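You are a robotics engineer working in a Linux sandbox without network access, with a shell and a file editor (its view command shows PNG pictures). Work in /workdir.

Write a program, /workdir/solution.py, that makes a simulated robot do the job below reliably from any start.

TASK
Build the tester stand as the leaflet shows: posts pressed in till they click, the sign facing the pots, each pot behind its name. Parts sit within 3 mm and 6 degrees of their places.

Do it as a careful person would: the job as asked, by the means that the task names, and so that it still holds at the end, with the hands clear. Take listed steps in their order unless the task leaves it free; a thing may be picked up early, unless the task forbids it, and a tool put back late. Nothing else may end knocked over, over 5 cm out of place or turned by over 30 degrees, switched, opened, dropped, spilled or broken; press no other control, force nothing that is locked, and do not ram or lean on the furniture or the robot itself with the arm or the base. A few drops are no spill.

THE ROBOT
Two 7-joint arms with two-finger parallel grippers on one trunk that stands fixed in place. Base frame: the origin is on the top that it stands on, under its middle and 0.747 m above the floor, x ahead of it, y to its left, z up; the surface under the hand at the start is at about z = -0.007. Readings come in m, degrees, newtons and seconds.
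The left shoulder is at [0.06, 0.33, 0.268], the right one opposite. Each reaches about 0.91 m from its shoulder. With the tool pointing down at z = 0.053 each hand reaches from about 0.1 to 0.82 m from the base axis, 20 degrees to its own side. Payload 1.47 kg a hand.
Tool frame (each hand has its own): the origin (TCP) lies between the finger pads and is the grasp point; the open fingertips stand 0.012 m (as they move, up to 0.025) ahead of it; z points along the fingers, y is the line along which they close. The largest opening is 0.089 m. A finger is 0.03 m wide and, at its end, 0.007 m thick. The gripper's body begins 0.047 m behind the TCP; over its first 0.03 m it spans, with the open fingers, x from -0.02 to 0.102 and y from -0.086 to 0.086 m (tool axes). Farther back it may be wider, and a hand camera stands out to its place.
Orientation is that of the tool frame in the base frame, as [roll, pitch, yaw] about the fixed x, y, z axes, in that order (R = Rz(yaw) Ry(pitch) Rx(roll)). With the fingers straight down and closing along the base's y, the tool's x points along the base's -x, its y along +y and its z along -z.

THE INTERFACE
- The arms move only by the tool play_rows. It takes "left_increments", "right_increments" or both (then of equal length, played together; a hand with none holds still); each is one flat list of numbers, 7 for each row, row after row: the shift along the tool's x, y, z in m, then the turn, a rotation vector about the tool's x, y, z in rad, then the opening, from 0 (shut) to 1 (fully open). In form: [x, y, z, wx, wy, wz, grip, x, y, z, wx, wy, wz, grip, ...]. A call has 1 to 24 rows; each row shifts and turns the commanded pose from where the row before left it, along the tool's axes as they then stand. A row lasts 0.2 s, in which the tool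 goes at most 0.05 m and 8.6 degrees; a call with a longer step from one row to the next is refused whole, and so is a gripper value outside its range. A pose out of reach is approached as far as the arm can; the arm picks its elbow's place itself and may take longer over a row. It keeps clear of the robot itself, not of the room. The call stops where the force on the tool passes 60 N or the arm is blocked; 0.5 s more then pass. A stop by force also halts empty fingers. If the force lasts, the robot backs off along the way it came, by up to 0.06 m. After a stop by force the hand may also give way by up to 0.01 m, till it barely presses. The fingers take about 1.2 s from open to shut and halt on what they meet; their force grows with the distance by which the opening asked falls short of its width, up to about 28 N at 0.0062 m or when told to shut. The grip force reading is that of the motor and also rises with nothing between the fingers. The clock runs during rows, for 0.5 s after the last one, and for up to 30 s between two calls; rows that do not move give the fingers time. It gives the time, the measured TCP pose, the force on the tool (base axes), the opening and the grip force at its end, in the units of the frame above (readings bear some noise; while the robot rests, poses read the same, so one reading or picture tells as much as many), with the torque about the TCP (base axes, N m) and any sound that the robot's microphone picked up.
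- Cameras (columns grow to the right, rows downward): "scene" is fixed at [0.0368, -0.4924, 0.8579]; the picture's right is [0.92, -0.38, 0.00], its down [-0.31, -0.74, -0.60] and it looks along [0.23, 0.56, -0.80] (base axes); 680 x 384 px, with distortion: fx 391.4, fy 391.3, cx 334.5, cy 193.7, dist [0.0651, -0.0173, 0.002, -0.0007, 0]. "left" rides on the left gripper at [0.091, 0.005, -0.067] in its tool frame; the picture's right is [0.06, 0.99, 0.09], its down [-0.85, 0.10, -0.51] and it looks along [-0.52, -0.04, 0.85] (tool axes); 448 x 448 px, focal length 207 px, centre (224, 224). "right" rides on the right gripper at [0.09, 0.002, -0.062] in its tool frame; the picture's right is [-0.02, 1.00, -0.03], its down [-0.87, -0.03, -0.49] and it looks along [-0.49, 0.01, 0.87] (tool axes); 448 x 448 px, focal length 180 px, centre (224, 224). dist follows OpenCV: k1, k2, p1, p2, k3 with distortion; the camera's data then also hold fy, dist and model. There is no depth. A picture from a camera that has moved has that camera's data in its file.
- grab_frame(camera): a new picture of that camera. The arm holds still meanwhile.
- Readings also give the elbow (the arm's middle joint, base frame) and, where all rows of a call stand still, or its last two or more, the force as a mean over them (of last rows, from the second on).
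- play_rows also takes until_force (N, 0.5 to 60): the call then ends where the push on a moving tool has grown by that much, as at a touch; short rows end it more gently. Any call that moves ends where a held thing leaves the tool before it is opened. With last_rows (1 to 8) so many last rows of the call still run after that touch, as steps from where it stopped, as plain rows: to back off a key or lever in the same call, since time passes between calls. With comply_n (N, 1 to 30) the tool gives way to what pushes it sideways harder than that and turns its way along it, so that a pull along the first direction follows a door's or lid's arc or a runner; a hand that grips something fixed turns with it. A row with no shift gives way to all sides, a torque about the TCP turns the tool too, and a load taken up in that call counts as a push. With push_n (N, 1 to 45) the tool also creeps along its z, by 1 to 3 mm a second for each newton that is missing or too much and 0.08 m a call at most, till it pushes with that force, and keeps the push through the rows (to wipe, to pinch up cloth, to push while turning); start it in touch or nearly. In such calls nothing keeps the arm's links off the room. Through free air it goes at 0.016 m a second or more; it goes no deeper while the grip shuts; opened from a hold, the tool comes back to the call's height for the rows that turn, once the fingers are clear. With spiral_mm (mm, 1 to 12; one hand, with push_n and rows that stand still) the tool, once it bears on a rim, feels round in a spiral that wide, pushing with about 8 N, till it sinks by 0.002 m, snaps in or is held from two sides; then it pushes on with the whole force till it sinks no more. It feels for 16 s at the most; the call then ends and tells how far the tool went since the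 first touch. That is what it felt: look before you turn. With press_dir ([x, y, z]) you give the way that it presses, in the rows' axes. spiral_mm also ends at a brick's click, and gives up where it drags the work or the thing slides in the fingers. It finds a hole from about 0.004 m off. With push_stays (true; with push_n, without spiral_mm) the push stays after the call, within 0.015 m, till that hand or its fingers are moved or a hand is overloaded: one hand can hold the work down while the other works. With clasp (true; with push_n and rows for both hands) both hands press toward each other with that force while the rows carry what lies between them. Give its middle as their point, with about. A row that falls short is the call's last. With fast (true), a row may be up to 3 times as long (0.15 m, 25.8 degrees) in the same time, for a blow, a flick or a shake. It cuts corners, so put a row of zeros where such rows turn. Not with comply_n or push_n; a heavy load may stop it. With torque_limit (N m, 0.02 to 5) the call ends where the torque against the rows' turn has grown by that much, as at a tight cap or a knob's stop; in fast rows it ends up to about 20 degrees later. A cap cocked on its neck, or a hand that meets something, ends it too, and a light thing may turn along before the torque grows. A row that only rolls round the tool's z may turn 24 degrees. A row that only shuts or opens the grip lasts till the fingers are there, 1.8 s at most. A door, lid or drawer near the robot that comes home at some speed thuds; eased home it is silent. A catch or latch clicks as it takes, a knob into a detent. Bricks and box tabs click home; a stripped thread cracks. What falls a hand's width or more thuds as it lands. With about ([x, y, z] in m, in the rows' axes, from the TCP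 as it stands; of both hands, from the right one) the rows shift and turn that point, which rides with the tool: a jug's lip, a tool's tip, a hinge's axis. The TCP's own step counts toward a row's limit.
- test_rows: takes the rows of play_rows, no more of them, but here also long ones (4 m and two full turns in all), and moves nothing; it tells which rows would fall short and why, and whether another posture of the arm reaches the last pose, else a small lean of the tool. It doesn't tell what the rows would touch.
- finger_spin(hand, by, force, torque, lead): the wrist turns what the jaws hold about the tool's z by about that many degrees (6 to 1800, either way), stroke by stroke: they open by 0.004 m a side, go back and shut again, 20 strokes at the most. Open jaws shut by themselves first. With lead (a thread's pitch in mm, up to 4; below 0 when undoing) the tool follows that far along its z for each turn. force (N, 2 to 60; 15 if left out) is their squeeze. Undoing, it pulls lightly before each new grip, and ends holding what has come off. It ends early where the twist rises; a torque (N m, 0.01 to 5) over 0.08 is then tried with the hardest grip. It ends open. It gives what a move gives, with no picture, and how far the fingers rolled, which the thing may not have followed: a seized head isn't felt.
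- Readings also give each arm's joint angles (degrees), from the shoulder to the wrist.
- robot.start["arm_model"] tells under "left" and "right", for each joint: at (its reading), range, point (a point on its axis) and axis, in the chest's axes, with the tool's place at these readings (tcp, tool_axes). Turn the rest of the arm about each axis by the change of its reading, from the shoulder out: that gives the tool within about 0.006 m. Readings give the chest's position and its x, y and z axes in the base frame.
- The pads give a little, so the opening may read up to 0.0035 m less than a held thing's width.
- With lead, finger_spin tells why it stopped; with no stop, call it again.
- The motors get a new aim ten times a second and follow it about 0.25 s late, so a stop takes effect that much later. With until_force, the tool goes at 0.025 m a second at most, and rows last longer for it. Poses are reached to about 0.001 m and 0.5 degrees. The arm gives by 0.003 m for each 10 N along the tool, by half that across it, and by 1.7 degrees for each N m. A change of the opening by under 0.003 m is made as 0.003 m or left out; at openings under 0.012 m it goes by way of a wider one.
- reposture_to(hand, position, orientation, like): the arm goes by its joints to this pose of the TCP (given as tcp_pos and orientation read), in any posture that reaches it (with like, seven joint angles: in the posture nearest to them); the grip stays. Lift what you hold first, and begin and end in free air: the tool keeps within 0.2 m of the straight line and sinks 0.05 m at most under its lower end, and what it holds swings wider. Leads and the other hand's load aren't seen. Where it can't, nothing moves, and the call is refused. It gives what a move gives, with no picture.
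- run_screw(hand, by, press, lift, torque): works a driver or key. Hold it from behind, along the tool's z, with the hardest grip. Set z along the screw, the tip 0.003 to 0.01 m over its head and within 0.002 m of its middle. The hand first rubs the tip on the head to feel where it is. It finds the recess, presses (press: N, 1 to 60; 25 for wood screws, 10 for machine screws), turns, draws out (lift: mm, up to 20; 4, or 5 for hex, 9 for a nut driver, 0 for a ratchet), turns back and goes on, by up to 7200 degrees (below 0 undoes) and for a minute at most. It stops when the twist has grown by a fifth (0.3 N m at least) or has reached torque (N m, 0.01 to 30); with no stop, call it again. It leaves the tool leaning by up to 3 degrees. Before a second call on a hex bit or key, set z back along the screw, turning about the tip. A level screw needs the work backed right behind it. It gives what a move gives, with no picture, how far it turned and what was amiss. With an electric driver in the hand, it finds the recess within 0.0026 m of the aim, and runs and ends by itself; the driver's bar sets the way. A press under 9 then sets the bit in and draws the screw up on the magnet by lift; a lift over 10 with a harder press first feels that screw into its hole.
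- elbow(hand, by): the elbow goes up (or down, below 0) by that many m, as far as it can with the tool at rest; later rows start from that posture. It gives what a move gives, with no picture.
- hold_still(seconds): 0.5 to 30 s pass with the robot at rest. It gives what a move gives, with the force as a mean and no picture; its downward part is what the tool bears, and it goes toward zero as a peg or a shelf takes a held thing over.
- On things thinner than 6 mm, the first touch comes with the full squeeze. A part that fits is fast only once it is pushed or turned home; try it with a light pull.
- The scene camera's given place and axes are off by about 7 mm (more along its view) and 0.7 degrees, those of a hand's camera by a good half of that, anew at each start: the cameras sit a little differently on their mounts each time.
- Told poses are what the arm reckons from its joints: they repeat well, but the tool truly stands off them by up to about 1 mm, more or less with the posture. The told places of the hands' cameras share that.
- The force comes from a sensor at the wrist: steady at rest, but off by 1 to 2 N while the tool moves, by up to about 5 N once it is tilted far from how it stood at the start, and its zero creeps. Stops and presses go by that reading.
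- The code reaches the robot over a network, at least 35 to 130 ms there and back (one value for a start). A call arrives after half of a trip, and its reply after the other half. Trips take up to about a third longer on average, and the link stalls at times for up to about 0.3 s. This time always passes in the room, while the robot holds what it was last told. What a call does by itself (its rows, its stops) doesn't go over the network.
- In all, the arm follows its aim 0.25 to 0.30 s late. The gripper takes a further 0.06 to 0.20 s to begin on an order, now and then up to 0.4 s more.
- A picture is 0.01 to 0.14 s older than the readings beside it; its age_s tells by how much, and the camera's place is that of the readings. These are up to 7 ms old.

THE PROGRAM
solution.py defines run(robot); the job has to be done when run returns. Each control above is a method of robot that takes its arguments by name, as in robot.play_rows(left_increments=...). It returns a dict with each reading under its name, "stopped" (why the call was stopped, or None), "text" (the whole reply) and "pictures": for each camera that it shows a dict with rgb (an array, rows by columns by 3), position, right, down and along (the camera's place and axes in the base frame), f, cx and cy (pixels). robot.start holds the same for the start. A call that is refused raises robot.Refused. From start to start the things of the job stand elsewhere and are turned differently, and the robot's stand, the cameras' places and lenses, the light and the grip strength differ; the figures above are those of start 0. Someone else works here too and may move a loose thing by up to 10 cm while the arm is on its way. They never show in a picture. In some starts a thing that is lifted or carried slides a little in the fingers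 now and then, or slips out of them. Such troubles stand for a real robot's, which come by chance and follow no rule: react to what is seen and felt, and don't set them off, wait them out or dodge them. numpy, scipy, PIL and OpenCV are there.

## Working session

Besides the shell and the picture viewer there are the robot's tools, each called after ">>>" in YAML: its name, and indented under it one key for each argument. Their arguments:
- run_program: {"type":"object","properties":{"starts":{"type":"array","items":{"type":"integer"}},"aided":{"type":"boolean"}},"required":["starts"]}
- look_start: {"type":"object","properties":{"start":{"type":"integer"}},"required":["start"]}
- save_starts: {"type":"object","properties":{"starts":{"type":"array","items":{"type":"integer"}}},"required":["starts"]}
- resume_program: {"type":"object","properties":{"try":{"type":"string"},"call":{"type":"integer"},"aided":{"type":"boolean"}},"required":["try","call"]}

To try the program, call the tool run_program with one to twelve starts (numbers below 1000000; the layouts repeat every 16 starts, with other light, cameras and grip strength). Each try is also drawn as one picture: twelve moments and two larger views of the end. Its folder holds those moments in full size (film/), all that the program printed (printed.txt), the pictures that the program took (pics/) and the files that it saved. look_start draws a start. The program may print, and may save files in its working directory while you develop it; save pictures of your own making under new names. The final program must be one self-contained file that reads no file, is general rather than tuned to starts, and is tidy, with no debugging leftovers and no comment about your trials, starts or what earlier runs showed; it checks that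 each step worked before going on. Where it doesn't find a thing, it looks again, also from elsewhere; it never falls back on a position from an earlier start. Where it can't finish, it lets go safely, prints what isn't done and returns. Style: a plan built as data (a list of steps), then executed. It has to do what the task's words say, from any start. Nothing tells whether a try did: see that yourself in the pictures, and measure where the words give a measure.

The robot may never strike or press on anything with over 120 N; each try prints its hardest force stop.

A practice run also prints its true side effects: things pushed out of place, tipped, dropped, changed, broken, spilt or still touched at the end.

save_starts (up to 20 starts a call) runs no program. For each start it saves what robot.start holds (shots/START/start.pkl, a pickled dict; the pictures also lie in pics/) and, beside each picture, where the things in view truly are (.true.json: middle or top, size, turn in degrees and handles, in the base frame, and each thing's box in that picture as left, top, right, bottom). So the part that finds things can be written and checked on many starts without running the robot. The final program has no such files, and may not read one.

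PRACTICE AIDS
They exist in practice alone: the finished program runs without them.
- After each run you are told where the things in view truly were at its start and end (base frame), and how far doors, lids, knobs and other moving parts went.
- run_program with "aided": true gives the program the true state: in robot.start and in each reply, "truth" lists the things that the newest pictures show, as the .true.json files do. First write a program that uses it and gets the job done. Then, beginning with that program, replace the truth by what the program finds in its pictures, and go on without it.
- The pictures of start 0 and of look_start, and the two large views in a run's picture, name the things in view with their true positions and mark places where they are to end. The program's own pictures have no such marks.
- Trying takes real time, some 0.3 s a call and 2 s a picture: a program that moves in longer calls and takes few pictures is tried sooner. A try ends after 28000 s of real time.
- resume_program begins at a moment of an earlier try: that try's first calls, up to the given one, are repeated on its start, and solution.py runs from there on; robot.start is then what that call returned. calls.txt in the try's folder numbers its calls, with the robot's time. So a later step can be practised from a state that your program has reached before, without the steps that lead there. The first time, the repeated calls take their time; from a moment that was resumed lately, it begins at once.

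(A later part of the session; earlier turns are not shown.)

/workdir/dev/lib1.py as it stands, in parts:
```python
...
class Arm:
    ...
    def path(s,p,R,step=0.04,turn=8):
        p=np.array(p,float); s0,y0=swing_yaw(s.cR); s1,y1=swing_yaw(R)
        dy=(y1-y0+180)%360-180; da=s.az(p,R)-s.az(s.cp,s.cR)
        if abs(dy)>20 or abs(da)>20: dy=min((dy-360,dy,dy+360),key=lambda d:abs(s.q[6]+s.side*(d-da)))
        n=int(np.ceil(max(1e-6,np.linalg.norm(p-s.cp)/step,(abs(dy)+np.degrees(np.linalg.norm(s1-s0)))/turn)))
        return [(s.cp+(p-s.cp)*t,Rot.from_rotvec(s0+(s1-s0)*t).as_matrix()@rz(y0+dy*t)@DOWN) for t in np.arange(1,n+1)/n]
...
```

```bash
cd /workdir
cat > dev/data.py <<'E'
import pickle,glob,numpy as np
from scipy.spatial.transform import Rotation as Rot
RUNS=['runs/007_start3']+sorted(glob.glob('runs/008_*'),key=lambda s:int(s.split('start')[1]))
def load(run):
    log=pickle.load(open(run+'/log.pkl','rb')); T={}
    for e in log:
        ps=[t for t in e['truth'] or [] if t['name']=='post']
        if len(ps)==2: T['posts']=ps
        for t in e['truth'] or []: T[t['name']]=t
    return log,T
E
cat > dev/r1.py <<'E'
import sys; sys.path.insert(0,'dev')
from data import *; import cv2
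np.set_printoptions(precision=4,suppress=True,linewidth=200)
log,T=load(RUNS[0])
for e in log[:9]:
    p=e['pic']; print(e['R'].T@(p['position']-e['p']),e['R'].T@p['along'],p['age_s'])
def rect(e,c,yaw,z,L,W,res=0.00025):
    p=e['pic']; a,b=np.meshgrid(np.arange(-L/2,L/2,res),-np.arange(-W/2,W/2,res))
    R=Rot.from_euler('z',yaw,degrees=True).as_matrix()
    P=np.stack([a*s,b*s,0*a],-1)@R.T+[c[0],c[1],z]-p['position']
    d=P@p['along']; u=p['f']*(P@p['right'])/d+p['cx']-.5; v=p['f']*(P@p['down'])/d+p['cy']-.5
    im=cv2.remap(p['rgb'][...,::-1].copy(),u.astype('f'),v.astype('f'),cv2.INTER_CUBIC)
    for x in np.arange(0,L,0.01):
        for y in np.arange(0,W,0.01): cv2.circle(im,(round(x/res),round(y/res)),1,(255,0,0),-1)
    return im
b=T['tester stand base']; s=b['size'][0]/.25; sh=T['top shelf']
cv2.imwrite('v/a.png',np.vstack([rect(log[2],b['centre'],b['yaw'],b['foot_top_z'][1],.28,.18),rect(log[8],sh['centre'],sh['yaw'],sh['foot_top_z'][1],.28,.08)]))
E
python3 dev/r1.py
```

```text
[ 0.0862  0.0038 -0.0627] [-0.4627 -0.0354  0.8858] 0.027
[ 0.0862  0.0035 -0.0624] [-0.4636 -0.0361  0.8853] 0.04
[ 0.086   0.0041 -0.0626] [-0.4628 -0.0355  0.8858] 0.028
[ 0.0859  0.0039 -0.0628] [-0.4618 -0.0356  0.8863] 0.041
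[ 0.0861  0.0039 -0.063 ] [-0.4614 -0.0359  0.8865] 0.042
[ 0.0863  0.0042 -0.0626] [-0.4617 -0.0366  0.8863] 0.021
[ 0.0859  0.0038 -0.0627] [-0.4622 -0.0359  0.886 ] 0.03
[ 0.0862  0.0036 -0.0626] [-0.4643 -0.0358  0.885 ] 0.019
[ 0.0861  0.0038 -0.0625] [-0.4627 -0.0345  0.8858] 0.04
```

View /workdir/v/a.png

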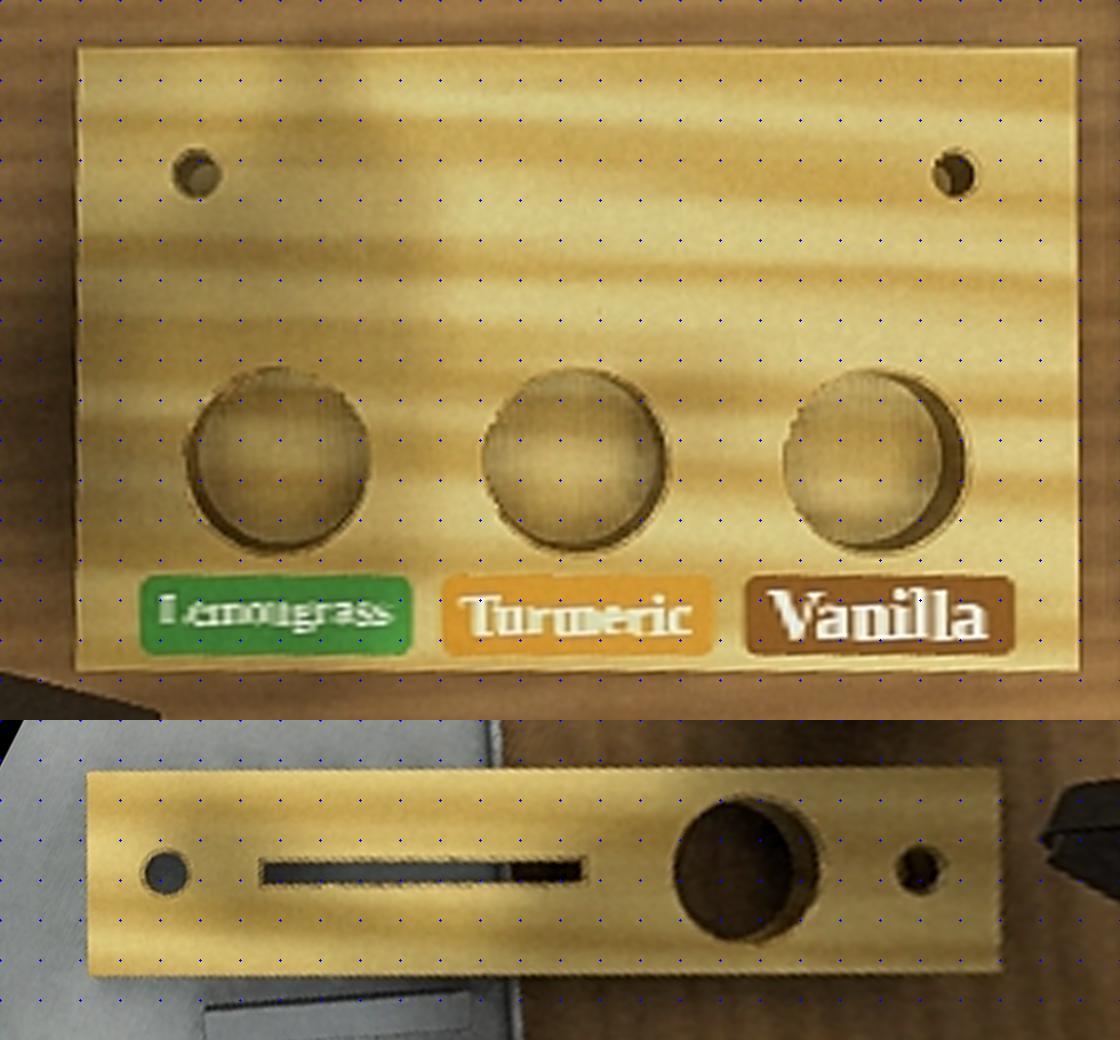

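```bash
cd /workdir && cat > dev/vis1.py <<'E'
import numpy as np, cv2
from scipy.spatial.transform import Rotation as Rot
MM=1e-3
def frame(R=np.eye(3),p=(0,0,0)):
    T=np.eye(4); T[:3,:3]=R; T[:3,3]=p; return T
def twist(x): return frame(cv2.Rodrigues(np.asarray(x[3:6],float))[0],x[:3])
def apply(T,P): return P@T[:3,:3].T+T[:3,3]
inv=np.linalg.inv
def rz(a): return Rot.from_euler('z',a,degrees=True).as_matrix()
def tip(w): return np.sqrt(0.055**2-(w/2-0.0089)**2)-0.030
def corners(lo,hi): return np.array([[x,y,z] for x in (lo[0],hi[0]) for y in (lo[1],hi[1]) for z in (lo[2],hi[2])])
class View:
    def __init__(s,pic,tool,opening,fix=np.eye(4),margin=0.005):
        s.rgb=pic['rgb']; s.img=cv2.GaussianBlur(s.rgb.astype('f'),(0,0),0.7)
        A=Rot.from_matrix(np.c_[pic['right'],pic['down'],pic['along']]).as_matrix()
        s.told=frame(A,pic['position']); s.f=pic['f']; s.c=np.array([pic['cx'],pic['cy']])-.5; s.tool=tool; s.opening=opening
        s.set(fix,margin)
    def set(s,fix,m):
        s.cam=s.told@fix; s.back=inv(s.cam); s.eye=s.cam[:3,3]
        s.free=np.ones(s.rgb.shape[:2],np.uint8); h=s.opening/2; t=tip(s.opening)
        hulls=[corners((-.03,-.1,-.06),(.02+m,.1,-.045+m))]
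        for sd in (1,-1):
            hulls+=[np.r_[corners((-.011-m,h-m,t),(.011+m,h+.007+m,t+m)),corners((-.016-m,h-m,t-.05),(.016+m,h+.009+m,t-.006+m)),corners((-.016-m,h,t-.06),(.016+m,h+.022+m,t-.05+m))]*[1,sd,1],
                    corners((-.018-m,0.0,t-.09),(.018+m,h+.04+m,t-.062+m))*[1,sd,1], corners((-.018-m,h-m,t-.09),(.018+m,h+.04+m,t-.042+m))*[1,sd,1]]
        for H in hulls: cv2.fillConvexPoly(s.free,cv2.convexHull(np.clip(s.px(apply(s.tool,H)),-3000,3000).round().astype(np.int32)),0)
        s.free[:2]=s.free[-2:]=0; s.free[:,:2]=s.free[:,-2:]=0
    def lens(s,Q): return s.f*Q[...,:2]/np.maximum(Q[...,2:],1e-3)+s.c
    def px(s,P): return s.lens(apply(s.back,P))
    def rays(s,uv): return np.concatenate([(uv-s.c)/s.f,np.ones_like(uv[...,:1])],-1)@s.cam[:3,:3].T
    def on(s,uv,z):
        d=s.rays(np.asarray(uv,float)); return s.eye+d*(z-s.eye[2])/d[...,2:]
def sample(img,uv,how=cv2.INTER_LINEAR):
    m=np.ascontiguousarray(uv,'f').reshape(len(uv),-1,2)
    return cv2.remap(img,m,None,how).reshape(uv.shape[:-1]+img.shape[2:])
def line(a,b,step=2*MM,trim=1.5*MM):
    a,b=np.array(a,float),np.array(b,float); L=np.linalg.norm(b-a); d=(b-a)/L
    t=np.linspace(min(trim,L/3),L-min(trim,L/3),max(2,int(L/step)))[:,None]
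    return np.c_[a+t*d,0*t+d]
def ring(x,y,z,r,n=40):
    a=np.linspace(0,2*np.pi,n,endpoint=False); c,s=np.cos(a),np.sin(a)
    return np.c_[x+r*c,y+r*s,z+0*a,-s,c,0*a]
def rect(x,y,z,a,b,step=2*MM,trim=1.5*MM):
    c=[(x-a,y-b,z),(x+a,y-b,z),(x+a,y+b,z),(x-a,y+b,z)]
    return np.vstack([line(c[i-1],c[i],step,trim) for i in range(4)])
def facing(E,eye):
    d=eye-E[:,:3]; return (d[:,0]*E[:,4]-d[:,1]*E[:,3])/np.linalg.norm(d,axis=1)
def match(v,T,E,reach):
    P=apply(T,E[:,:3]); uv=v.px(P); t=v.px(P+E[:,3:]@T[:3,:3].T*1e-4)-uv
    t/=np.linalg.norm(t,axis=1,keepdims=True)+1e-12; n=np.c_[-t[:,1],t[:,0]]
    k=np.arange(-reach-1,reach+1.01,.5); G=uv[:,None]+n[:,None]*k[:,None]
    prof=sum(sample(v.img,G+t[:,None]*a) for a in (-1,0,1))/3
    ok=sample(v.free,G,cv2.INTER_NEAREST)>0
    g=np.linalg.norm(prof[:,2:]-prof[:,:-2],axis=2)*(ok[:,2:]&ok[:,:-2])/(20+prof.mean((1,2)))[:,None]
    mid=g[:,1:-1]; peak=(mid>=g[:,2:])&(mid>g[:,:-2]); kk=k[2:-2]
    i=np.argmax(np.sqrt(mid)*peak*np.exp(-.5*(kk/reach)**2),1); r=np.arange(len(E))
    a,b,c=g[r,i],g[r,i+1],g[r,i+2]
    off=kk[i]+.5*np.clip(.5*(a-c)/np.minimum(a-2*b+c,-1e-9),-1,1)
    seen=ok[:,len(k)//2-2:len(k)//2+3].all(1)
    w=np.clip((b-.02)/.06,0,1)*peak[r,i]*seen
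    return uv+n*off[:,None],n,w,off,seen
def solve(resid,n,prior,cut,its=3):
    x=np.zeros(n)
    for _ in range(its):
        r,w=resid(x); J=np.stack([(resid(x+1e-5*e)[0]-r)/1e-5 for e in np.eye(n)],1)
        w=w/(1+(r/cut)**2)**2
        H=J.T@(J*w[:,None])+np.diag(1/prior**2)
        x=x-np.linalg.solve(H,J.T@(w*r)+x/prior**2)
    return x
def draw(v,items,sc=2):
    im=cv2.resize(v.rgb[...,::-1],None,fx=sc,fy=sc,interpolation=cv2.INTER_CUBIC)
    cs,_=cv2.findContours(cv2.resize(v.free,None,fx=sc,fy=sc,interpolation=0),0,2); cv2.drawContours(im,cs,-1,(255,128,0),1)
    for T,E in items:
        _,_,w,off,seen=match(v,T,E,2)
        for p,a,b,c in zip(v.px(apply(T,E[:,:3])),w,off,seen):
            if c: cv2.circle(im,tuple(int(round(q)) for q in (p+.5)*sc-.5),1,(0,255,0) if a>.3 and abs(b)<1 else (0,0,255),-1)
    return im
E
cat > dev/c1.py <<'E'
import sys; sys.path.insert(0,'dev')
from data import *; from vis1 import *
np.set_printoptions(precision=2,suppress=True,linewidth=200)
D0=np.array([78,95,46,5.6,75,-26,23,75,-64.3,34,10,0])*MM
def base_all(D):
    o=rect(0,0,0,.125,D[0],3*MM); h=[ring(sx*D[1],D[2],0,D[3],20) for sx in(-1,1)]; r=np.vstack([ring(k*D[4],D[5],0,D[6]) for k in(-1,0,1)])
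    return o,np.vstack(h),r,np.vstack([rect(k*D[7],D[8],D[11],D[9],D[10],trim=3*MM) for k in(-1,0,1)])
def vis(eye):
    o,h,r,l=base_all(D0); return np.r_[(facing(o,eye)<0)|(facing(o,eye)>.3),facing(h,eye)>-2,facing(r,eye)>0,facing(l,eye)>-2]
def calib(views,hands,T,s,dims=False):
    fix={h:np.eye(4) for h in('left','right')}; D=D0.copy()
    for it,reach in enumerate((10,8,5,3,2,2,2)):
        ms=[]
        for v,h in zip(views,hands):
            v.set(fix[h],.005); k=vis(apply(inv(T),v.eye)/s); E=np.vstack(base_all(D))[k]*s
            ms.append((k,match(v,T,E,reach)))
        def resid(x):
            R=[];W=[]; T2=T@twist([*x[:3],0,0,x[3]]); E=np.vstack(base_all(D+x[17:29]))[:,:3]*(s+x[4])
            for v,h,(k,m) in zip(views,hands,ms):
                d=x[5:11] if h=='left' else x[11:17]
                R.append(((v.lens(apply(inv(v.cam@twist(d))@T2,E[k]))-m[0])*m[1]).sum(1)); W.append(m[2])
            return np.concatenate(R),np.concatenate(W)
        x=solve(resid,29,np.r_[[.01]*17,[1e-3 if dims and it>3 else 1e-8]*12],reach/2)
        T=T@twist([*x[:3],0,0,x[3]]); s+=x[4]; fix['left']=fix['left']@twist(x[5:11]); fix['right']=fix['right']@twist(x[11:17]); D=D+x[17:]
    return T,s,fix,D,[np.sqrt(np.average(np.minimum(m[3]**2,1),weights=m[2])) for k,m in ms]
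if __name__=='__main__':
  out={}; DD=[]
  for run in RUNS:
    log,Tr=load(run); b=Tr['tester stand base']; es=[e for e in log if e['tag'] in('base','first')]
    views=[View(e['pic'],frame(e['R'],e['p']),e['open']) for e in es]; hands=[e['hand'] for e in es]
    T0=frame(rz(b['yaw']),[*b['centre'][:2],b['foot_top_z'][1]]); s0=b['size'][0]/.25
    T,s,fix,D,rms=calib(views,hands,T0,s0,True); DD.append(D)
    print(run,(T-T0)[:3,3]*1e3,'ds%% %.2f'%((s/s0-1)*100),fix['left'][:3,3]*1e3,fix['right'][:3,3]*1e3,'rms %.2f'%np.mean(rms))
    for h in('left','right'):
        T2,s2,f2,_,rms=calib([v for v,g in zip(views,hands) if g==h],[h]*5,T0,s0); out[run,h]=(T2,s2,f2[h])
        print('    ',h,(T2-T0)[:3,3]*1e3,'ds%% %.2f'%((s2/s0-1)*100),f2[h][:3,3]*1e3,np.degrees(Rot.from_matrix(f2[h][:3,:3]).as_rotvec()),'rms %.2f'%np.mean(rms))
  print(np.mean(DD,0)*1e3,np.std(DD,0)*1e3)
  pickle.dump(out,open('dev/calib.pkl','wb'))
E
time python3 dev/c1.py
```

```text
Traceback (most recent call last):
  File "/workdir/dev/c1.py", line 32, in <module>
    T,s,fix,D,rms=calib(views,hands,T0,s0,True); DD.append(D)
                  ~~~~~^^^^^^^^^^^^^^^^^^^^^^^^
  File "/workdir/dev/c1.py", line 23, in calib
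    x=solve(resid,29,np.r_[[.01]*17,[1e-3 if dims and it>3 else 1e-8]*12],reach/2)
  File "/workdir/dev/vis1.py", line 64, in solve
    r,w=resid(x); J=np.stack([(resid(x+1e-5*e)[0]-r)/1e-5 for e in np.eye(n)],1)
                               ~~~~~^^^^^^^^^^
  File "/workdir/dev/c1.py", line 21, in resid
    R.append(((v.lens(apply(inv(v.cam@twist(d))@T2,E[k]))-m[0])*m[1]).sum(1)); W.append(m[2])
                                                   ~^^^
IndexError: boolean index did not match indexed array along axis 0; size of axis is 694 but size of corresponding boolean axis is 688

real	0m0.309s
user	0m0.474s
sys	0m0.040s
```

```bash
cd /workdir && python3 - <<'E'
s=open('dev/c1.py').read()
s=s.replace("o=rect(0,0,0,.125,D[0],3*MM);","o=rect(0,0,0,.125,.078,3*MM)*[1,D[0]/.078,1,1,1,1];")
s=s.replace("rect(k*D[7],D[8],D[11],D[9],D[10],trim=3*MM)","rect(0,0,0,.034,.01,trim=3*MM)*[D[9]/.034,D[10]/.01,1,1,1,1]+[k*D[7],D[8],D[11],0,0,0]")
open('dev/c1.py','w').write(s)
E
time python3 dev/c1.py
```

```text
runs/007_start3 [0.64 0.31 0.01] ds% -0.02 [1.81 5.22 0.14] [-0.49  3.26 -4.54] rms 0.24
     left [0.7  0.36 0.08] ds% -0.03 [ 1.73  5.12 -0.06] [ 0.05 -0.51  0.28] rms 0.32
     right [0.67 0.27 0.47] ds% -0.66 [-0.64  3.02 -3.67] [ 0.06 -0.24 -0.26] rms 0.31
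runs/008_start0 [-0.5  -0.04 -0.55] ds% 0.06 [-1.52  1.46  3.21] [ 3.26 -1.2  -8.2 ] rms 0.27
     left [-0.31  0.19 -0.08] ds% -0.43 [-1.59  1.21  3.68] [ 0.21 -0.55  0.09] rms 0.31
     right [-0.65 -0.3  -0.54] ds% -0.18 [ 3.22 -1.56 -8.02] [ 0.31  0.46 -0.67] rms 0.31
runs/008_start1 [0.19 0.18 0.13] ds% 0.37 [ 4.64  0.99 -9.63] [ 2.85 -1.36  8.17] rms 0.32
     left [ 0.46 -0.08  0.26] ds% 0.49 [  4.6    1.15 -10.26] [-0.29 -0.46  0.32] rms 0.34
     right [0.17 0.47 0.13] ds% -0.13 [ 2.39 -1.64  8.8 ] [-0.06 -0.38 -0.14] rms 0.37
runs/008_start2 [ 0.14  1.08 -0.57] ds% -0.00 [ 2.93  3.31 -8.13] [-3.21 -1.8  -1.82] rms 0.27
     left [ 0.15  0.8  -0.64] ds% -0.26 [ 3.13  3.23 -7.76] [0.26 0.19 0.16] rms 0.34
     right [ 0.21  1.24 -0.35] ds% -0.31 [-3.57 -2.15 -1.61] [-0.26  0.53  0.05] rms 0.33
runs/008_start4 [-0.28 -0.35 -0.2 ] ds% -0.19 [ 7.6   4.39 -8.02] [-0.55  0.8   2.01] rms 0.25
     left [-0.09 -0.4   0.22] ds% -0.17 [ 7.18  4.34 -8.64] [-0.29  0.18 -0.12] rms 0.32
     right [-0.33 -0.2  -0.26] ds% -0.40 [-0.62  0.67  2.32] [ 0.92 -0.19  0.23] rms 0.31
runs/008_start5 [ 0.35 -0.6  -0.86] ds% -0.03 [ 1.71  3.21 -7.18] [ 3.16 -2.71  4.58] rms 0.32
     left [ 0.74 -0.5  -0.36] ds% 0.01 [ 1.36  3.34 -7.72] [ 0.28 -0.19  0.26] rms 0.31
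     right [-0.17 -0.41 -1.23] ds% -0.25 [ 2.53 -2.86  4.89] [ 0.24  0.17 -0.03] rms 0.33
runs/008_start7 [-0.37 -0.91  1.34] ds% 0.33 [ 1.76  2.99 -4.15] [ 3.4   1.35 -1.64] rms 0.32
     left [ 0.22 -0.9   0.42] ds% -0.24 [ 0.55  1.74 -2.06] [ 0.33 -0.02 -0.37] rms 0.29
     right [-0.63 -0.98  2.36] ds% 0.32 [ 3.07  2.18 -2.85] [-0.01 -0.43  0.37] rms 0.34
runs/008_start9 [-0.2   0.19 -0.33] ds% -0.01 [ 3.83 -1.02 -3.86] [-1.8   0.11 -3.43] rms 0.26
     left [-0.23  0.39  0.62] ds% -0.45 [ 3.91 -0.42 -3.93] [-0.03 -0.2   0.49] rms 0.41
     right [ 0.06  0.1  -0.75] ds% -0.35 [-1.67 -0.33 -2.51] [-0.16  0.37 -0.76] rms 0.30
runs/008_start10 [-0.16 -0.8  -0.75] ds% 0.16 [-1.25  0.14 -0.46] [-1.59  1.96  2.15] rms 0.32
     left [-0.27 -0.57 -0.43] ds% -0.30 [-1.21 -0.05 -0.02] [-0.07  0.1   0.13] rms 0.37
     right [ 0.2  -1.05 -1.04] ds% -0.02 [-1.3   1.41  2.78] [ 0.36  0.06 -0.05] rms 0.40
runs/008_start11 [-0.62  0.54 -1.  ] ds% -0.27 [-1.54  2.11  1.1 ] [-4.82  0.37 -2.52] rms 0.26
     left [-0.45  0.47 -0.66] ds% -0.41 [-1.91  2.39  1.08] [ 0.18 -0.03 -0.05] rms 0.39
     right [-0.69  0.67 -1.12] ds% -0.34 [-5.   -0.01 -2.58] [-0.12  0.27  0.31] rms 0.30
runs/008_start12 [ 0.12 -0.4   0.43] ds% 3.08 [-2.38  6.84 -6.82] [ -3.26   0.04 -19.24] rms 0.36
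     left [ 0.19 -0.29  0.78] ds% 3.20 [-2.35  7.3  -7.33] [ 0.15  0.82 -1.25] rms 0.44
     right [ 0.15 -0.47  0.13] ds% 2.25 [ -2.85  -0.88 -17.4 ] [ 0.18  0.38 -1.75] rms 0.39
runs/008_start13 [-0.14 -0.93 -0.66] ds% 1.98 [  2.13   4.11 -10.82] [ 2.51  1.9  -7.72] rms 0.42
     left [-0.2  -0.59 -0.71] ds% 1.86 [  2.45   3.32 -10.68] [ 0.05  0.22 -1.19] rms 0.45
     right [-0.05 -1.23  0.12] ds% 1.73 [ 2.66  2.17 -7.86] [ 0.12  0.68 -1.61] rms 0.42
runs/008_start15 [ 0.62  0.4  -0.27] ds% 0.04 [ 0.3  -1.41  0.47] [-4.75  2.04  1.36] rms 0.46
     left [ 0.63  0.41 -0.84] ds% 0.43 [-1.61 -2.82 -0.41] [-0.34  0.79 -1.89] rms 0.43
     right [ 1.3  -1.96  0.93] ds% 6.74 [ -5.57   6.56 -15.07] [-0.29  1.06 -0.63] rms 0.57
[ 77.95  94.66  45.77   5.13  74.92 -25.96  23.43  75.03 -63.97  33.68   9.82   0.5 ] [0.06 0.1  0.07 0.1  0.06 0.08 0.07 0.06 0.09 0.06 0.06 0.2 ]
real	0m23.511s
user	0m46.582s
sys	0m0.108s
```

```bash
cd /workdir && export OPENBLAS_NUM_THREADS=1 && cat > dev/c2.py <<'E'
from c1 import *
out=pickle.load(open('dev/calib.pkl','rb')); ims=[]
for run,h in (('runs/008_start12','left'),('runs/008_start15','right')):
    log,Tr=load(run); T,s,fix=out[run,h]
    for e in [e for e in log if e['tag']=='base' and e['hand']==h][:3]:
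        print({k:v for k,v in e['pic'].items() if k in('f','cx','cy','dist','model','fy')})
        v=View(e['pic'],frame(e['R'],e['p']),e['open'],fix,0)
        ims.append(draw(v,[(T,np.vstack(base_all(D0))[vis(apply(inv(T),v.eye)/s)]*s)],1.4))
cv2.imwrite('v/a.png',np.vstack([np.hstack(ims[:3]),np.hstack(ims[3:])]))
E
python3 dev/c2.py
```

```text
{'f': 183.1, 'cx': 224.0, 'cy': 224.0}
{'f': 183.1, 'cx': 224.0, 'cy': 224.0}
{'f': 183.1, 'cx': 224.0, 'cy': 224.0}
{'f': 221.2, 'cx': 224.0, 'cy': 224.0}
{'f': 221.2, 'cx': 224.0, 'cy': 224.0}
{'f': 221.2, 'cx': 224.0, 'cy': 224.0}
```

View /workdir/v/a.png

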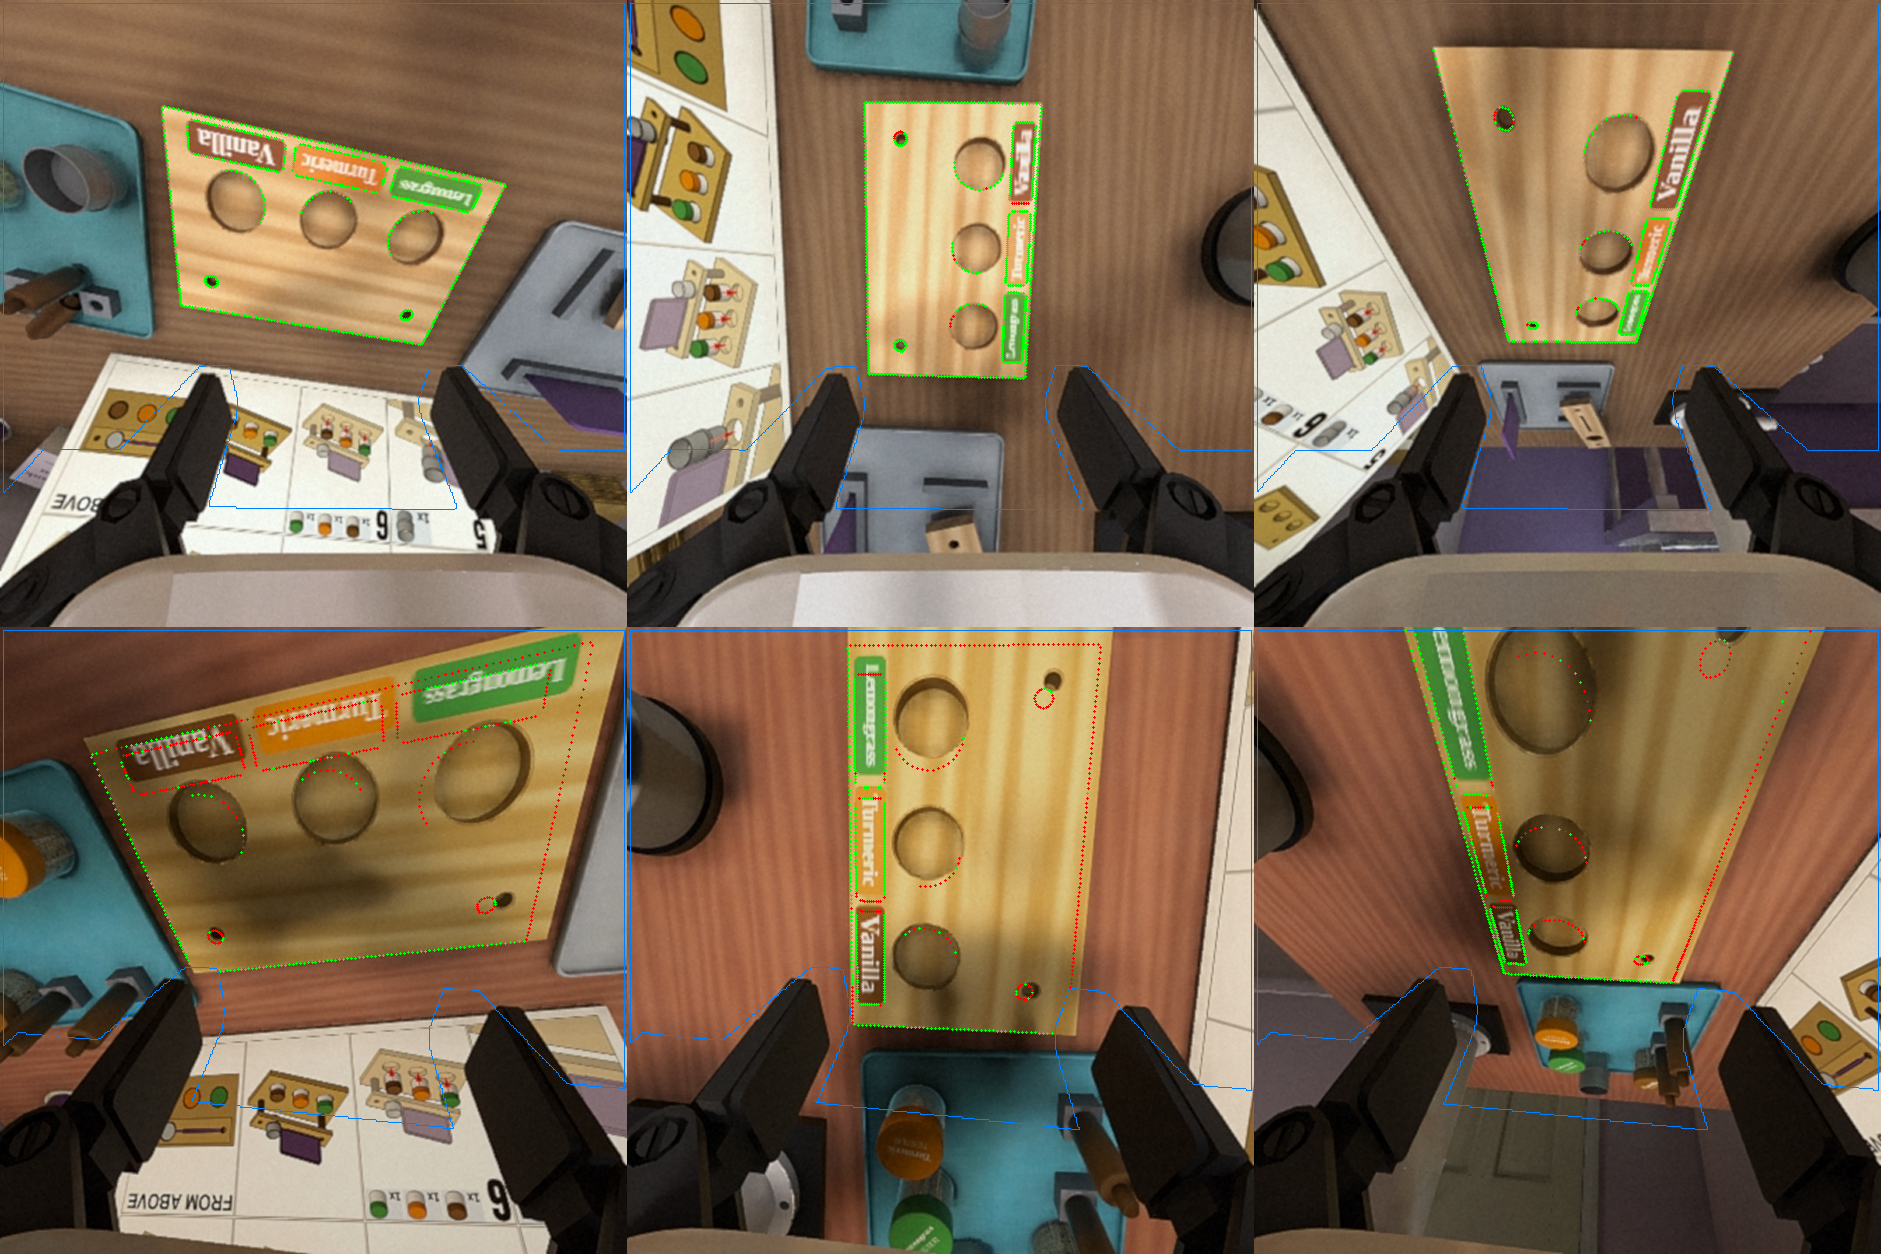

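```bash
cd /workdir && export OPENBLAS_NUM_THREADS=1 && cat > dev/c3.py <<'E'
from c1 import *
from scipy.optimize import least_squares
import itertools
D0[:]=np.array([78,95,46,5.2,75,-26,23.4,75,-64,33.7,9.8,0.3])*MM
def one(v,T,s):
    best=None
    for dz in (0,.008,-.008):
        X=T@twist([0,0,dz,0,0,0])
        for reach in (14,10,7,5,3,2,2):
            E=np.vstack(base_all(D0))[vis(apply(inv(X),v.eye)/s)]*s
            if reach>6: E=base_all(D0)[0]*s
            m=match(v,X,E,reach)
            X=X@twist(solve(lambda x:(((v.px(apply(X@twist(x),E[:,:3]))-m[0])*m[1]).sum(1),m[2]),6,np.array([.02]*3+[.02 if reach<6 else .001]*3),reach/2))
        q=np.mean((m[2]*(abs(m[3])<.7))[m[4]])
        if best is None or q>best[0]: best=(q,X)
    return best
for run in RUNS[-4:]:
    log,Tr=load(run); b=Tr['tester stand base']
    T0=frame(rz(b['yaw']),[*b['centre'][:2],b['foot_top_z'][1]]); s0=b['size'][0]/.25
    for h in('left','right'):
        print(run,h)
        for e in [e for e in log if e['tag'] in('base','first') and e['hand']==h]:
            v=View(e['pic'],frame(e['R'],e['p']),e['open']); q,X=one(v,T0,s0)
            fx=inv(v.told)@T0@inv(X)@v.told
            print('   %.2f'%q,fx[:3,3]*1e3,np.degrees(Rot.from_matrix(fx[:3,:3]).as_rotvec()),[t['centre']+[t['yaw']] for t in e['truth'] if t['name']=='tester stand base'])
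E
python3 dev/c3.py
```

```text
runs/008_start11 left
   0.97 [-2.09  3.7  -0.11] [ 0.09 -0.28  0.36] [[0.224, -0.025, 0.007, -89.0]]
   0.97 [-1.97  3.1  -0.18] [ 0.1  -0.3   0.31] [[0.224, -0.025, 0.007, -89.0]]
   0.98 [-1.89  2.01 -0.71] [ 0.13 -0.28  0.34] [[0.224, -0.025, 0.007, -89.0]]
   0.96 [-1.44  3.19  0.  ] [ 0.28 -0.33  0.15] [[0.224, -0.025, 0.007, -89.0]]
   0.95 [-0.96  3.2  -0.29] [ 0.34 -0.28  0.3 ] [[0.224, -0.025, 0.007, -89.0]]
runs/008_start11 right
   0.98 [-6.18  1.81 -4.5 ] [-0.2   0.37  0.58] [[0.224, -0.025, 0.007, -89.0]]
   0.99 [-5.77  1.12 -3.74] [-0.24  0.3   0.53] [[0.224, -0.025, 0.007, -89.0]]
   0.99 [-5.25  1.03 -4.18] [-0.07  0.42  0.5 ] [[0.224, -0.025, 0.007, -89.0]]
   0.96 [-4.39  1.35 -3.31] [-0.07  0.25  0.57] [[0.224, -0.025, 0.007, -89.0]]
   0.99 [-4.01  0.69 -4.49] [0.04 0.17 0.47] [[0.224, -0.025, 0.007, -89.0]]
runs/008_start12 left
   0.97 [-1.14  3.61 -0.48] [-0.    0.14  0.03] [[0.284, -0.008, 0.0, -93.0]]
   1.00 [-0.16  5.04  0.13] [0.19 0.09 0.01] [[0.284, -0.008, 0.0, -93.0]]
   0.95 [-0.37  5.72  0.21] [ 0.17  0.11 -0.02] [[0.284, -0.008, 0.0, -93.0]]
   0.97 [-0.55  5.39 -0.02] [ 0.17  0.06 -0.03] [[0.284, -0.008, 0.0, -93.0]]
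   0.92 [-0.52  5.66  0.35] [ 0.27  0.1  -0.  ] [[0.284, -0.008, 0.0, -93.0]]
runs/008_start12 right
   0.99 [ -1.17  -3.46 -12.59] [ 0.07 -0.23 -0.23] [[0.284, -0.008, 0.0, -93.0]]
   1.00 [ -0.49  -2.72 -12.33] [ 0.13 -0.36 -0.23] [[0.284, -0.008, 0.0, -93.0]]
   0.98 [ -0.95  -2.73 -12.45] [ 0.26 -0.27 -0.22] [[0.284, -0.008, 0.0, -93.0]]
   0.99 [ -1.06  -2.2  -12.31] [ 0.36 -0.33 -0.2 ] [[0.284, -0.008, 0.0, -93.0]]
   0.97 [ -0.64  -1.92 -12.22] [ 0.3  -0.54 -0.29] [[0.284, -0.008, 0.0, -93.0]]
runs/008_start13 left
   0.98 [ 2.5   1.64 -7.63] [-0.14 -0.15 -0.21] [[0.266, -0.01, 0.002, -96.0]]
   0.99 [ 3.17  2.39 -7.05] [-0.16 -0.21 -0.28] [[0.266, -0.01, 0.002, -96.0]]
   0.98 [ 3.38  2.48 -7.37] [-0.13 -0.45 -0.34] [[0.266, -0.01, 0.002, -96.0]]
   0.96 [ 2.88  3.21 -6.52] [ 0.02 -0.25 -0.36] [[0.266, -0.01, 0.002, -96.0]]
   0.98 [ 2.49  2.68 -7.28] [ 0.01 -0.29 -0.33] [[0.266, -0.01, 0.002, -96.0]]
runs/008_start13 right
   0.97 [ 3.54 -0.29 -5.51] [-0.08  0.1  -0.25] [[0.266, -0.01, 0.002, -96.0]]
   0.99 [ 5.32 -0.37 -4.27] [-0.24 -0.14 -0.35] [[0.266, -0.01, 0.002, -96.0]]
   0.98 [ 4.43 -0.83 -4.57] [-0.01 -0.09 -0.36] [[0.266, -0.01, 0.002, -96.0]]
   0.97 [ 2.66  0.13 -4.79] [ 0.1   0.08 -0.03] [[0.266, -0.01, 0.002, -96.0]]
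   1.00 [ 2.93  0.89 -3.97] [ 0.15 -0.14 -0.39] [[0.266, -0.01, 0.002, -96.0]]
runs/008_start15 left
   0.97 [ 0.96 -1.46  0.03] [-0.19 -0.31  0.21] [[0.242, -0.034, 0.0, -88.0]]
   0.99 [ 1.56 -2.18 -0.07] [-0.21 -0.36  0.12] [[0.242, -0.034, 0.0, -88.0]]
   0.99 [ 1.82 -1.75  0.07] [-0.15 -0.22  0.22] [[0.242, -0.034, 0.0, -88.0]]
   0.96 [ 2.1  -1.51  0.22] [-0.14 -0.38  0.06] [[0.242, -0.034, 0.0, -88.0]]
   0.97 [ 1.43 -1.01  0.21] [-0.23 -0.24  0.22] [[0.242, -0.034, 0.0, -88.0]]
runs/008_start15 right
   0.97 [-4.52  6.08 11.36] [0.27 0.23 0.02] [[0.242, -0.034, 0.0, -88.0]]
   0.43 [-6.19 -6.11  5.05] [-2.23  0.41  0.32] [[0.242, -0.034, 0.0, -88.0]]
   0.98 [-6.02  4.23 11.34] [0.05 0.56 0.05] [[0.242, -0.034, 0.0, -88.0]]
   0.95 [-3.71  4.83 10.85] [ 0.21 -0.04 -0.08] [[0.242, -0.034, 0.0, -88.0]]
   0.97 [-4.11  5.23 11.45] [ 0.26  0.14 -0.01] [[0.242, -0.034, 0.0, -88.0]]
```

```bash
cd /workdir && export OPENBLAS_NUM_THREADS=1 && cat > dev/c4.py <<'E'
from c1 import *
from scipy.optimize import least_squares
import itertools,time
D0[:]=np.array([78,95,46,5.2,75,-26,23.4,75,-64,33.7,9.8,0.3])*MM
BA=np.vstack(base_all(D0))
def chamfer(v):
    if not hasattr(v,'ch'):
        im=cv2.GaussianBlur(v.img,(0,0),.6); gx=cv2.Sobel(im,-1,1,0)/8; gy=cv2.Sobel(im,-1,0,1)/8
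        a,b,c=(gx*gx).sum(2),(gx*gy).sum(2),(gy*gy).sum(2)
        th=.5*np.arctan2(2*b,a-c); mag=np.sqrt(a+c)/(20+im.mean(2))*1000
        e=cv2.Canny((mag*np.cos(th)).astype(np.int16),(mag*np.sin(th)).astype(np.int16),25,50,L2gradient=True)>0
        v.ch=np.stack([cv2.distanceTransform((~(e&(abs(np.sin(th-k*np.pi/8))<.38))).astype(np.uint8),cv2.DIST_L2,3) for k in range(8)])
    return v.ch
def scores(v,Ts,E,tol):
    M=v.back@Ts; Q=E[:,:3]@M[:,:3,:3].transpose(0,2,1)+M[:,None,:3,3]
    uv=v.lens(Q); t=v.lens(Q+1e-4*E[:,3:]@M[:,:3,:3].transpose(0,2,1))-uv
    k=np.round(np.arctan2(t[...,0],-t[...,1])*8/np.pi).astype(int)%8
    u,w=np.moveaxis(np.clip(uv.round(),0,447).astype(int),-1,0)
    seen=v.free[w,u]>0
    return np.where(seen,1/(1+(chamfer(v)[k,w,u]/tol)**2),.3).mean(1)
def blobs(mask,amin):
    n,lab,st,_=cv2.connectedComponentsWithStats(mask.astype(np.uint8))
    return [np.argwhere(lab==i)[:,::-1].astype(float) for i in 1+np.argsort(-st[1:,4]) if st[i,4]>=amin]
def find_base(v):
    H,S,V=np.moveaxis(cv2.cvtColor(v.img/255,cv2.COLOR_RGB2HSV),-1,0); Ts=[]
    for b in blobs(cv2.morphologyEx(((H>75)&(H<150)&(S>.3)&(V>.1)).astype(np.uint8),cv2.MORPH_CLOSE,np.ones((5,5))),60)[:4]:
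        (x,y),(a,c),ang=cv2.minAreaRect((v.on(b,.011)[:,:2]*1000).astype('f'))
        if a<c: a,c,ang=c,a,ang+90
        if not(45<a<95 and 10<c<32): continue
        for turn,da,k,sc in itertools.product((0,180),np.arange(-8,8.1,1),(-1,0,1),np.arange(.84,1.17,.02)):
            R=rz(ang+turn+da); p=v.eye+(np.array([x*MM,y*MM,.011])-v.eye)/sc
            Ts.append(frame(R,p-R@[k*.075,-.064,0]))
    Ts=np.array(Ts); sc=scores(v,Ts,BA[::4],3); X=Ts[sc.argmax()]
    for reach in (6,5,4,3,2,2):
        E=BA[vis(apply(inv(X),v.eye))]; m=match(v,X,E,reach)
        X=X@twist(solve(lambda x:(((v.px(apply(X@twist(x),E[:,:3]))-m[0])*m[1]).sum(1),m[2]),6,np.array([.02]*3+[.02 if reach<5 else .001]*2+[.02]),reach/2))
    good=m[2]*(abs(m[3])<.8)
    return np.mean(good[m[4]]),X,E[good>.3,:3]
def handeye(views,found):
    obs=[v.px(apply(X,P)) for v,(q,X,P) in zip(views,found)]; X=found[0][1]
    def res(x): return np.concatenate([(v.lens(apply(inv(v.told@twist(x[:6]))@frame(rz(np.degrees(x[9])),x[6:9]),P*x[10]))-o).ravel() for v,(q,X,P),o in zip(views,found,obs)])
    r=least_squares(res,np.r_[np.zeros(6),X[:3,3],np.arctan2(X[1,0],X[0,0]),1],method='lm'); x=r.x
    return frame(rz(np.degrees(x[9])),x[6:9]),x[10],twist(x[:6]),np.sqrt(np.mean(r.fun**2))
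if __name__=='__main__':
  out={}
  for run in RUNS:
    log,Tr=load(run); b=Tr['tester stand base']
    T0=frame(rz(b['yaw']),[*b['centre'][:2],(b['foot_top_z'][1]+b['foot_top_z'][0]+b['centre'][2])/3+b['size'][0]*.036]); s0=b['size'][0]/.25
    for h in('left','right'):
        vs=[View(e['pic'],frame(e['R'],e['p']),e['open']) for e in log if e['tag'] in('base','first') and e['hand']==h]
        f=[find_base(v) for v in vs]; T,s,fix,rms=handeye(vs,f); out[run,h]=T,s,fix
        print(run[9:],h[0],'q%.2f'%min(a[0] for a in f),(T-T0)[:3,3]*1e3,'ds%% %.2f'%((s/s0-1)*100),fix[:3,3]*1e3,np.degrees(Rot.from_matrix(fix[:3,:3]).as_rotvec()),'rms %.2f'%rms)
  pickle.dump(out,open('dev/calib.pkl','wb'))
E
time python3 dev/c4.py
```

```text
start3 l q0.97 [0.57 0.39 0.06] ds% 0.20 [ 1.89  5.11 -0.18] [ 0.05 -0.52  0.2 ] rms 0.09
start3 r q0.97 [0.59 0.24 0.44] ds% -0.44 [-0.62  3.02 -3.77] [ 0.05 -0.22 -0.33] rms 0.11
start0 l q0.97 [-0.39  0.18 -0.02] ds% -0.18 [-1.85  1.39  3.45] [ 0.23 -0.46 -0.06] rms 0.08
start0 r q0.97 [-0.73 -0.3  -0.3 ] ds% -0.02 [ 2.98 -1.49 -8.3 ] [ 0.31  0.53 -0.72] rms 0.09
start1 l q0.98 [ 0.33 -0.01  0.2 ] ds% 0.69 [  4.78   1.16 -10.54] [-0.3  -0.46  0.25] rms 0.10
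start1 r q0.98 [ 0.05  0.43 -0.25] ds% 0.12 [ 2.53 -1.8   8.69] [-0.09 -0.38 -0.23] rms 0.18
start2 l q0.97 [ 0.03  0.73 -0.47] ds% -0.18 [ 3.73  3.47 -7.62] [0.31 0.06 0.23] rms 0.13
start2 r q0.96 [ 0.14  1.17 -0.19] ds% -0.29 [-3.34 -2.   -1.36] [-0.24  0.43  0.18] rms 0.15
start4 l q0.97 [-0.21 -0.4   0.02] ds% -0.18 [ 7.55  4.17 -8.2 ] [-0.29  0.1  -0.1 ] rms 0.10
start4 r q0.97 [-0.47 -0.2  -0.07] ds% -0.21 [-0.83  0.78  1.99] [ 0.93 -0.17  0.25] rms 0.13
start5 l q0.98 [ 0.66 -0.48 -0.2 ] ds% 0.08 [ 1.02  3.24 -7.51] [ 0.27 -0.05  0.09] rms 0.08
start5 r q0.97 [-0.23 -0.42 -0.74] ds% -0.16 [ 2.62 -2.76  4.74] [ 0.25  0.17 -0.12] rms 0.10
start7 l q0.98 [ 0.14 -0.84  0.13] ds% -0.03 [ 0.69  1.88 -2.32] [ 0.34 -0.03 -0.44] rms 0.07
start7 r q0.99 [-0.71 -0.89  1.77] ds% 0.66 [ 3.07  2.36 -3.09] [ 0.04 -0.47  0.56] rms 0.17
start9 l q0.95 [-0.31  0.36  0.39] ds% -0.05 [ 3.84 -0.51 -4.53] [-0.09 -0.14  0.33] rms 0.09
start9 r q0.97 [-0.04  0.03 -0.79] ds% -0.12 [-1.57 -0.3  -2.88] [-0.16  0.27 -0.42] rms 0.08
start10 l q0.97 [-0.35 -0.56 -0.32] ds% -0.12 [-1.15  0.16 -0.2 ] [-0.03  0.07  0.19] rms 0.09
start10 r q0.96 [ 0.09 -1.08 -0.79] ds% -0.03 [-1.3   1.53  2.85] [0.37 0.04 0.02] rms 0.17
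start11 l q0.96 [-0.5   0.41 -1.08] ds% -0.37 [-1.86  2.25  1.44] [ 0.19 -0.03 -0.06] rms 0.09
start11 r q0.97 [-0.77  0.65 -1.06] ds% -0.18 [-5.06  0.23 -2.86] [-0.09  0.3   0.27] rms 0.12
start12 l q0.93 [ 0.11 -0.23  0.49] ds% 0.25 [-0.04  5.43 -0.93] [ 0.14 -0.15  0.47] rms 0.13
start12 r q0.98 [-0.03 -0.5  -0.24] ds% -0.02 [ -0.96  -2.08 -11.94] [ 0.32 -0.35 -0.2 ] rms 0.10
start13 l q0.97 [-0.22 -0.53 -0.56] ds% -0.19 [ 3.28  2.17 -6.15] [-0.07 -0.53  0.19] rms 0.08
start13 r q0.97 [-0.2  -1.25 -0.16] ds% -0.01 [ 4.29  0.73 -3.7 ] [ 0.09 -0.36  0.09] rms 0.21
start15 l q0.97 [ 0.55  0.34 -0.65] ds% 0.21 [ 0.84 -1.62  0.05] [-0.17 -0.11 -0.12] rms 0.13
start15 r q0.75 [ 0.07 -0.18  0.99] ds% 0.10 [-4.52  5.26 10.01] [ 0.1   0.31 -0.37] rms 0.27
real	0m13.329s
user	0m13.150s
sys	0m0.383s
```

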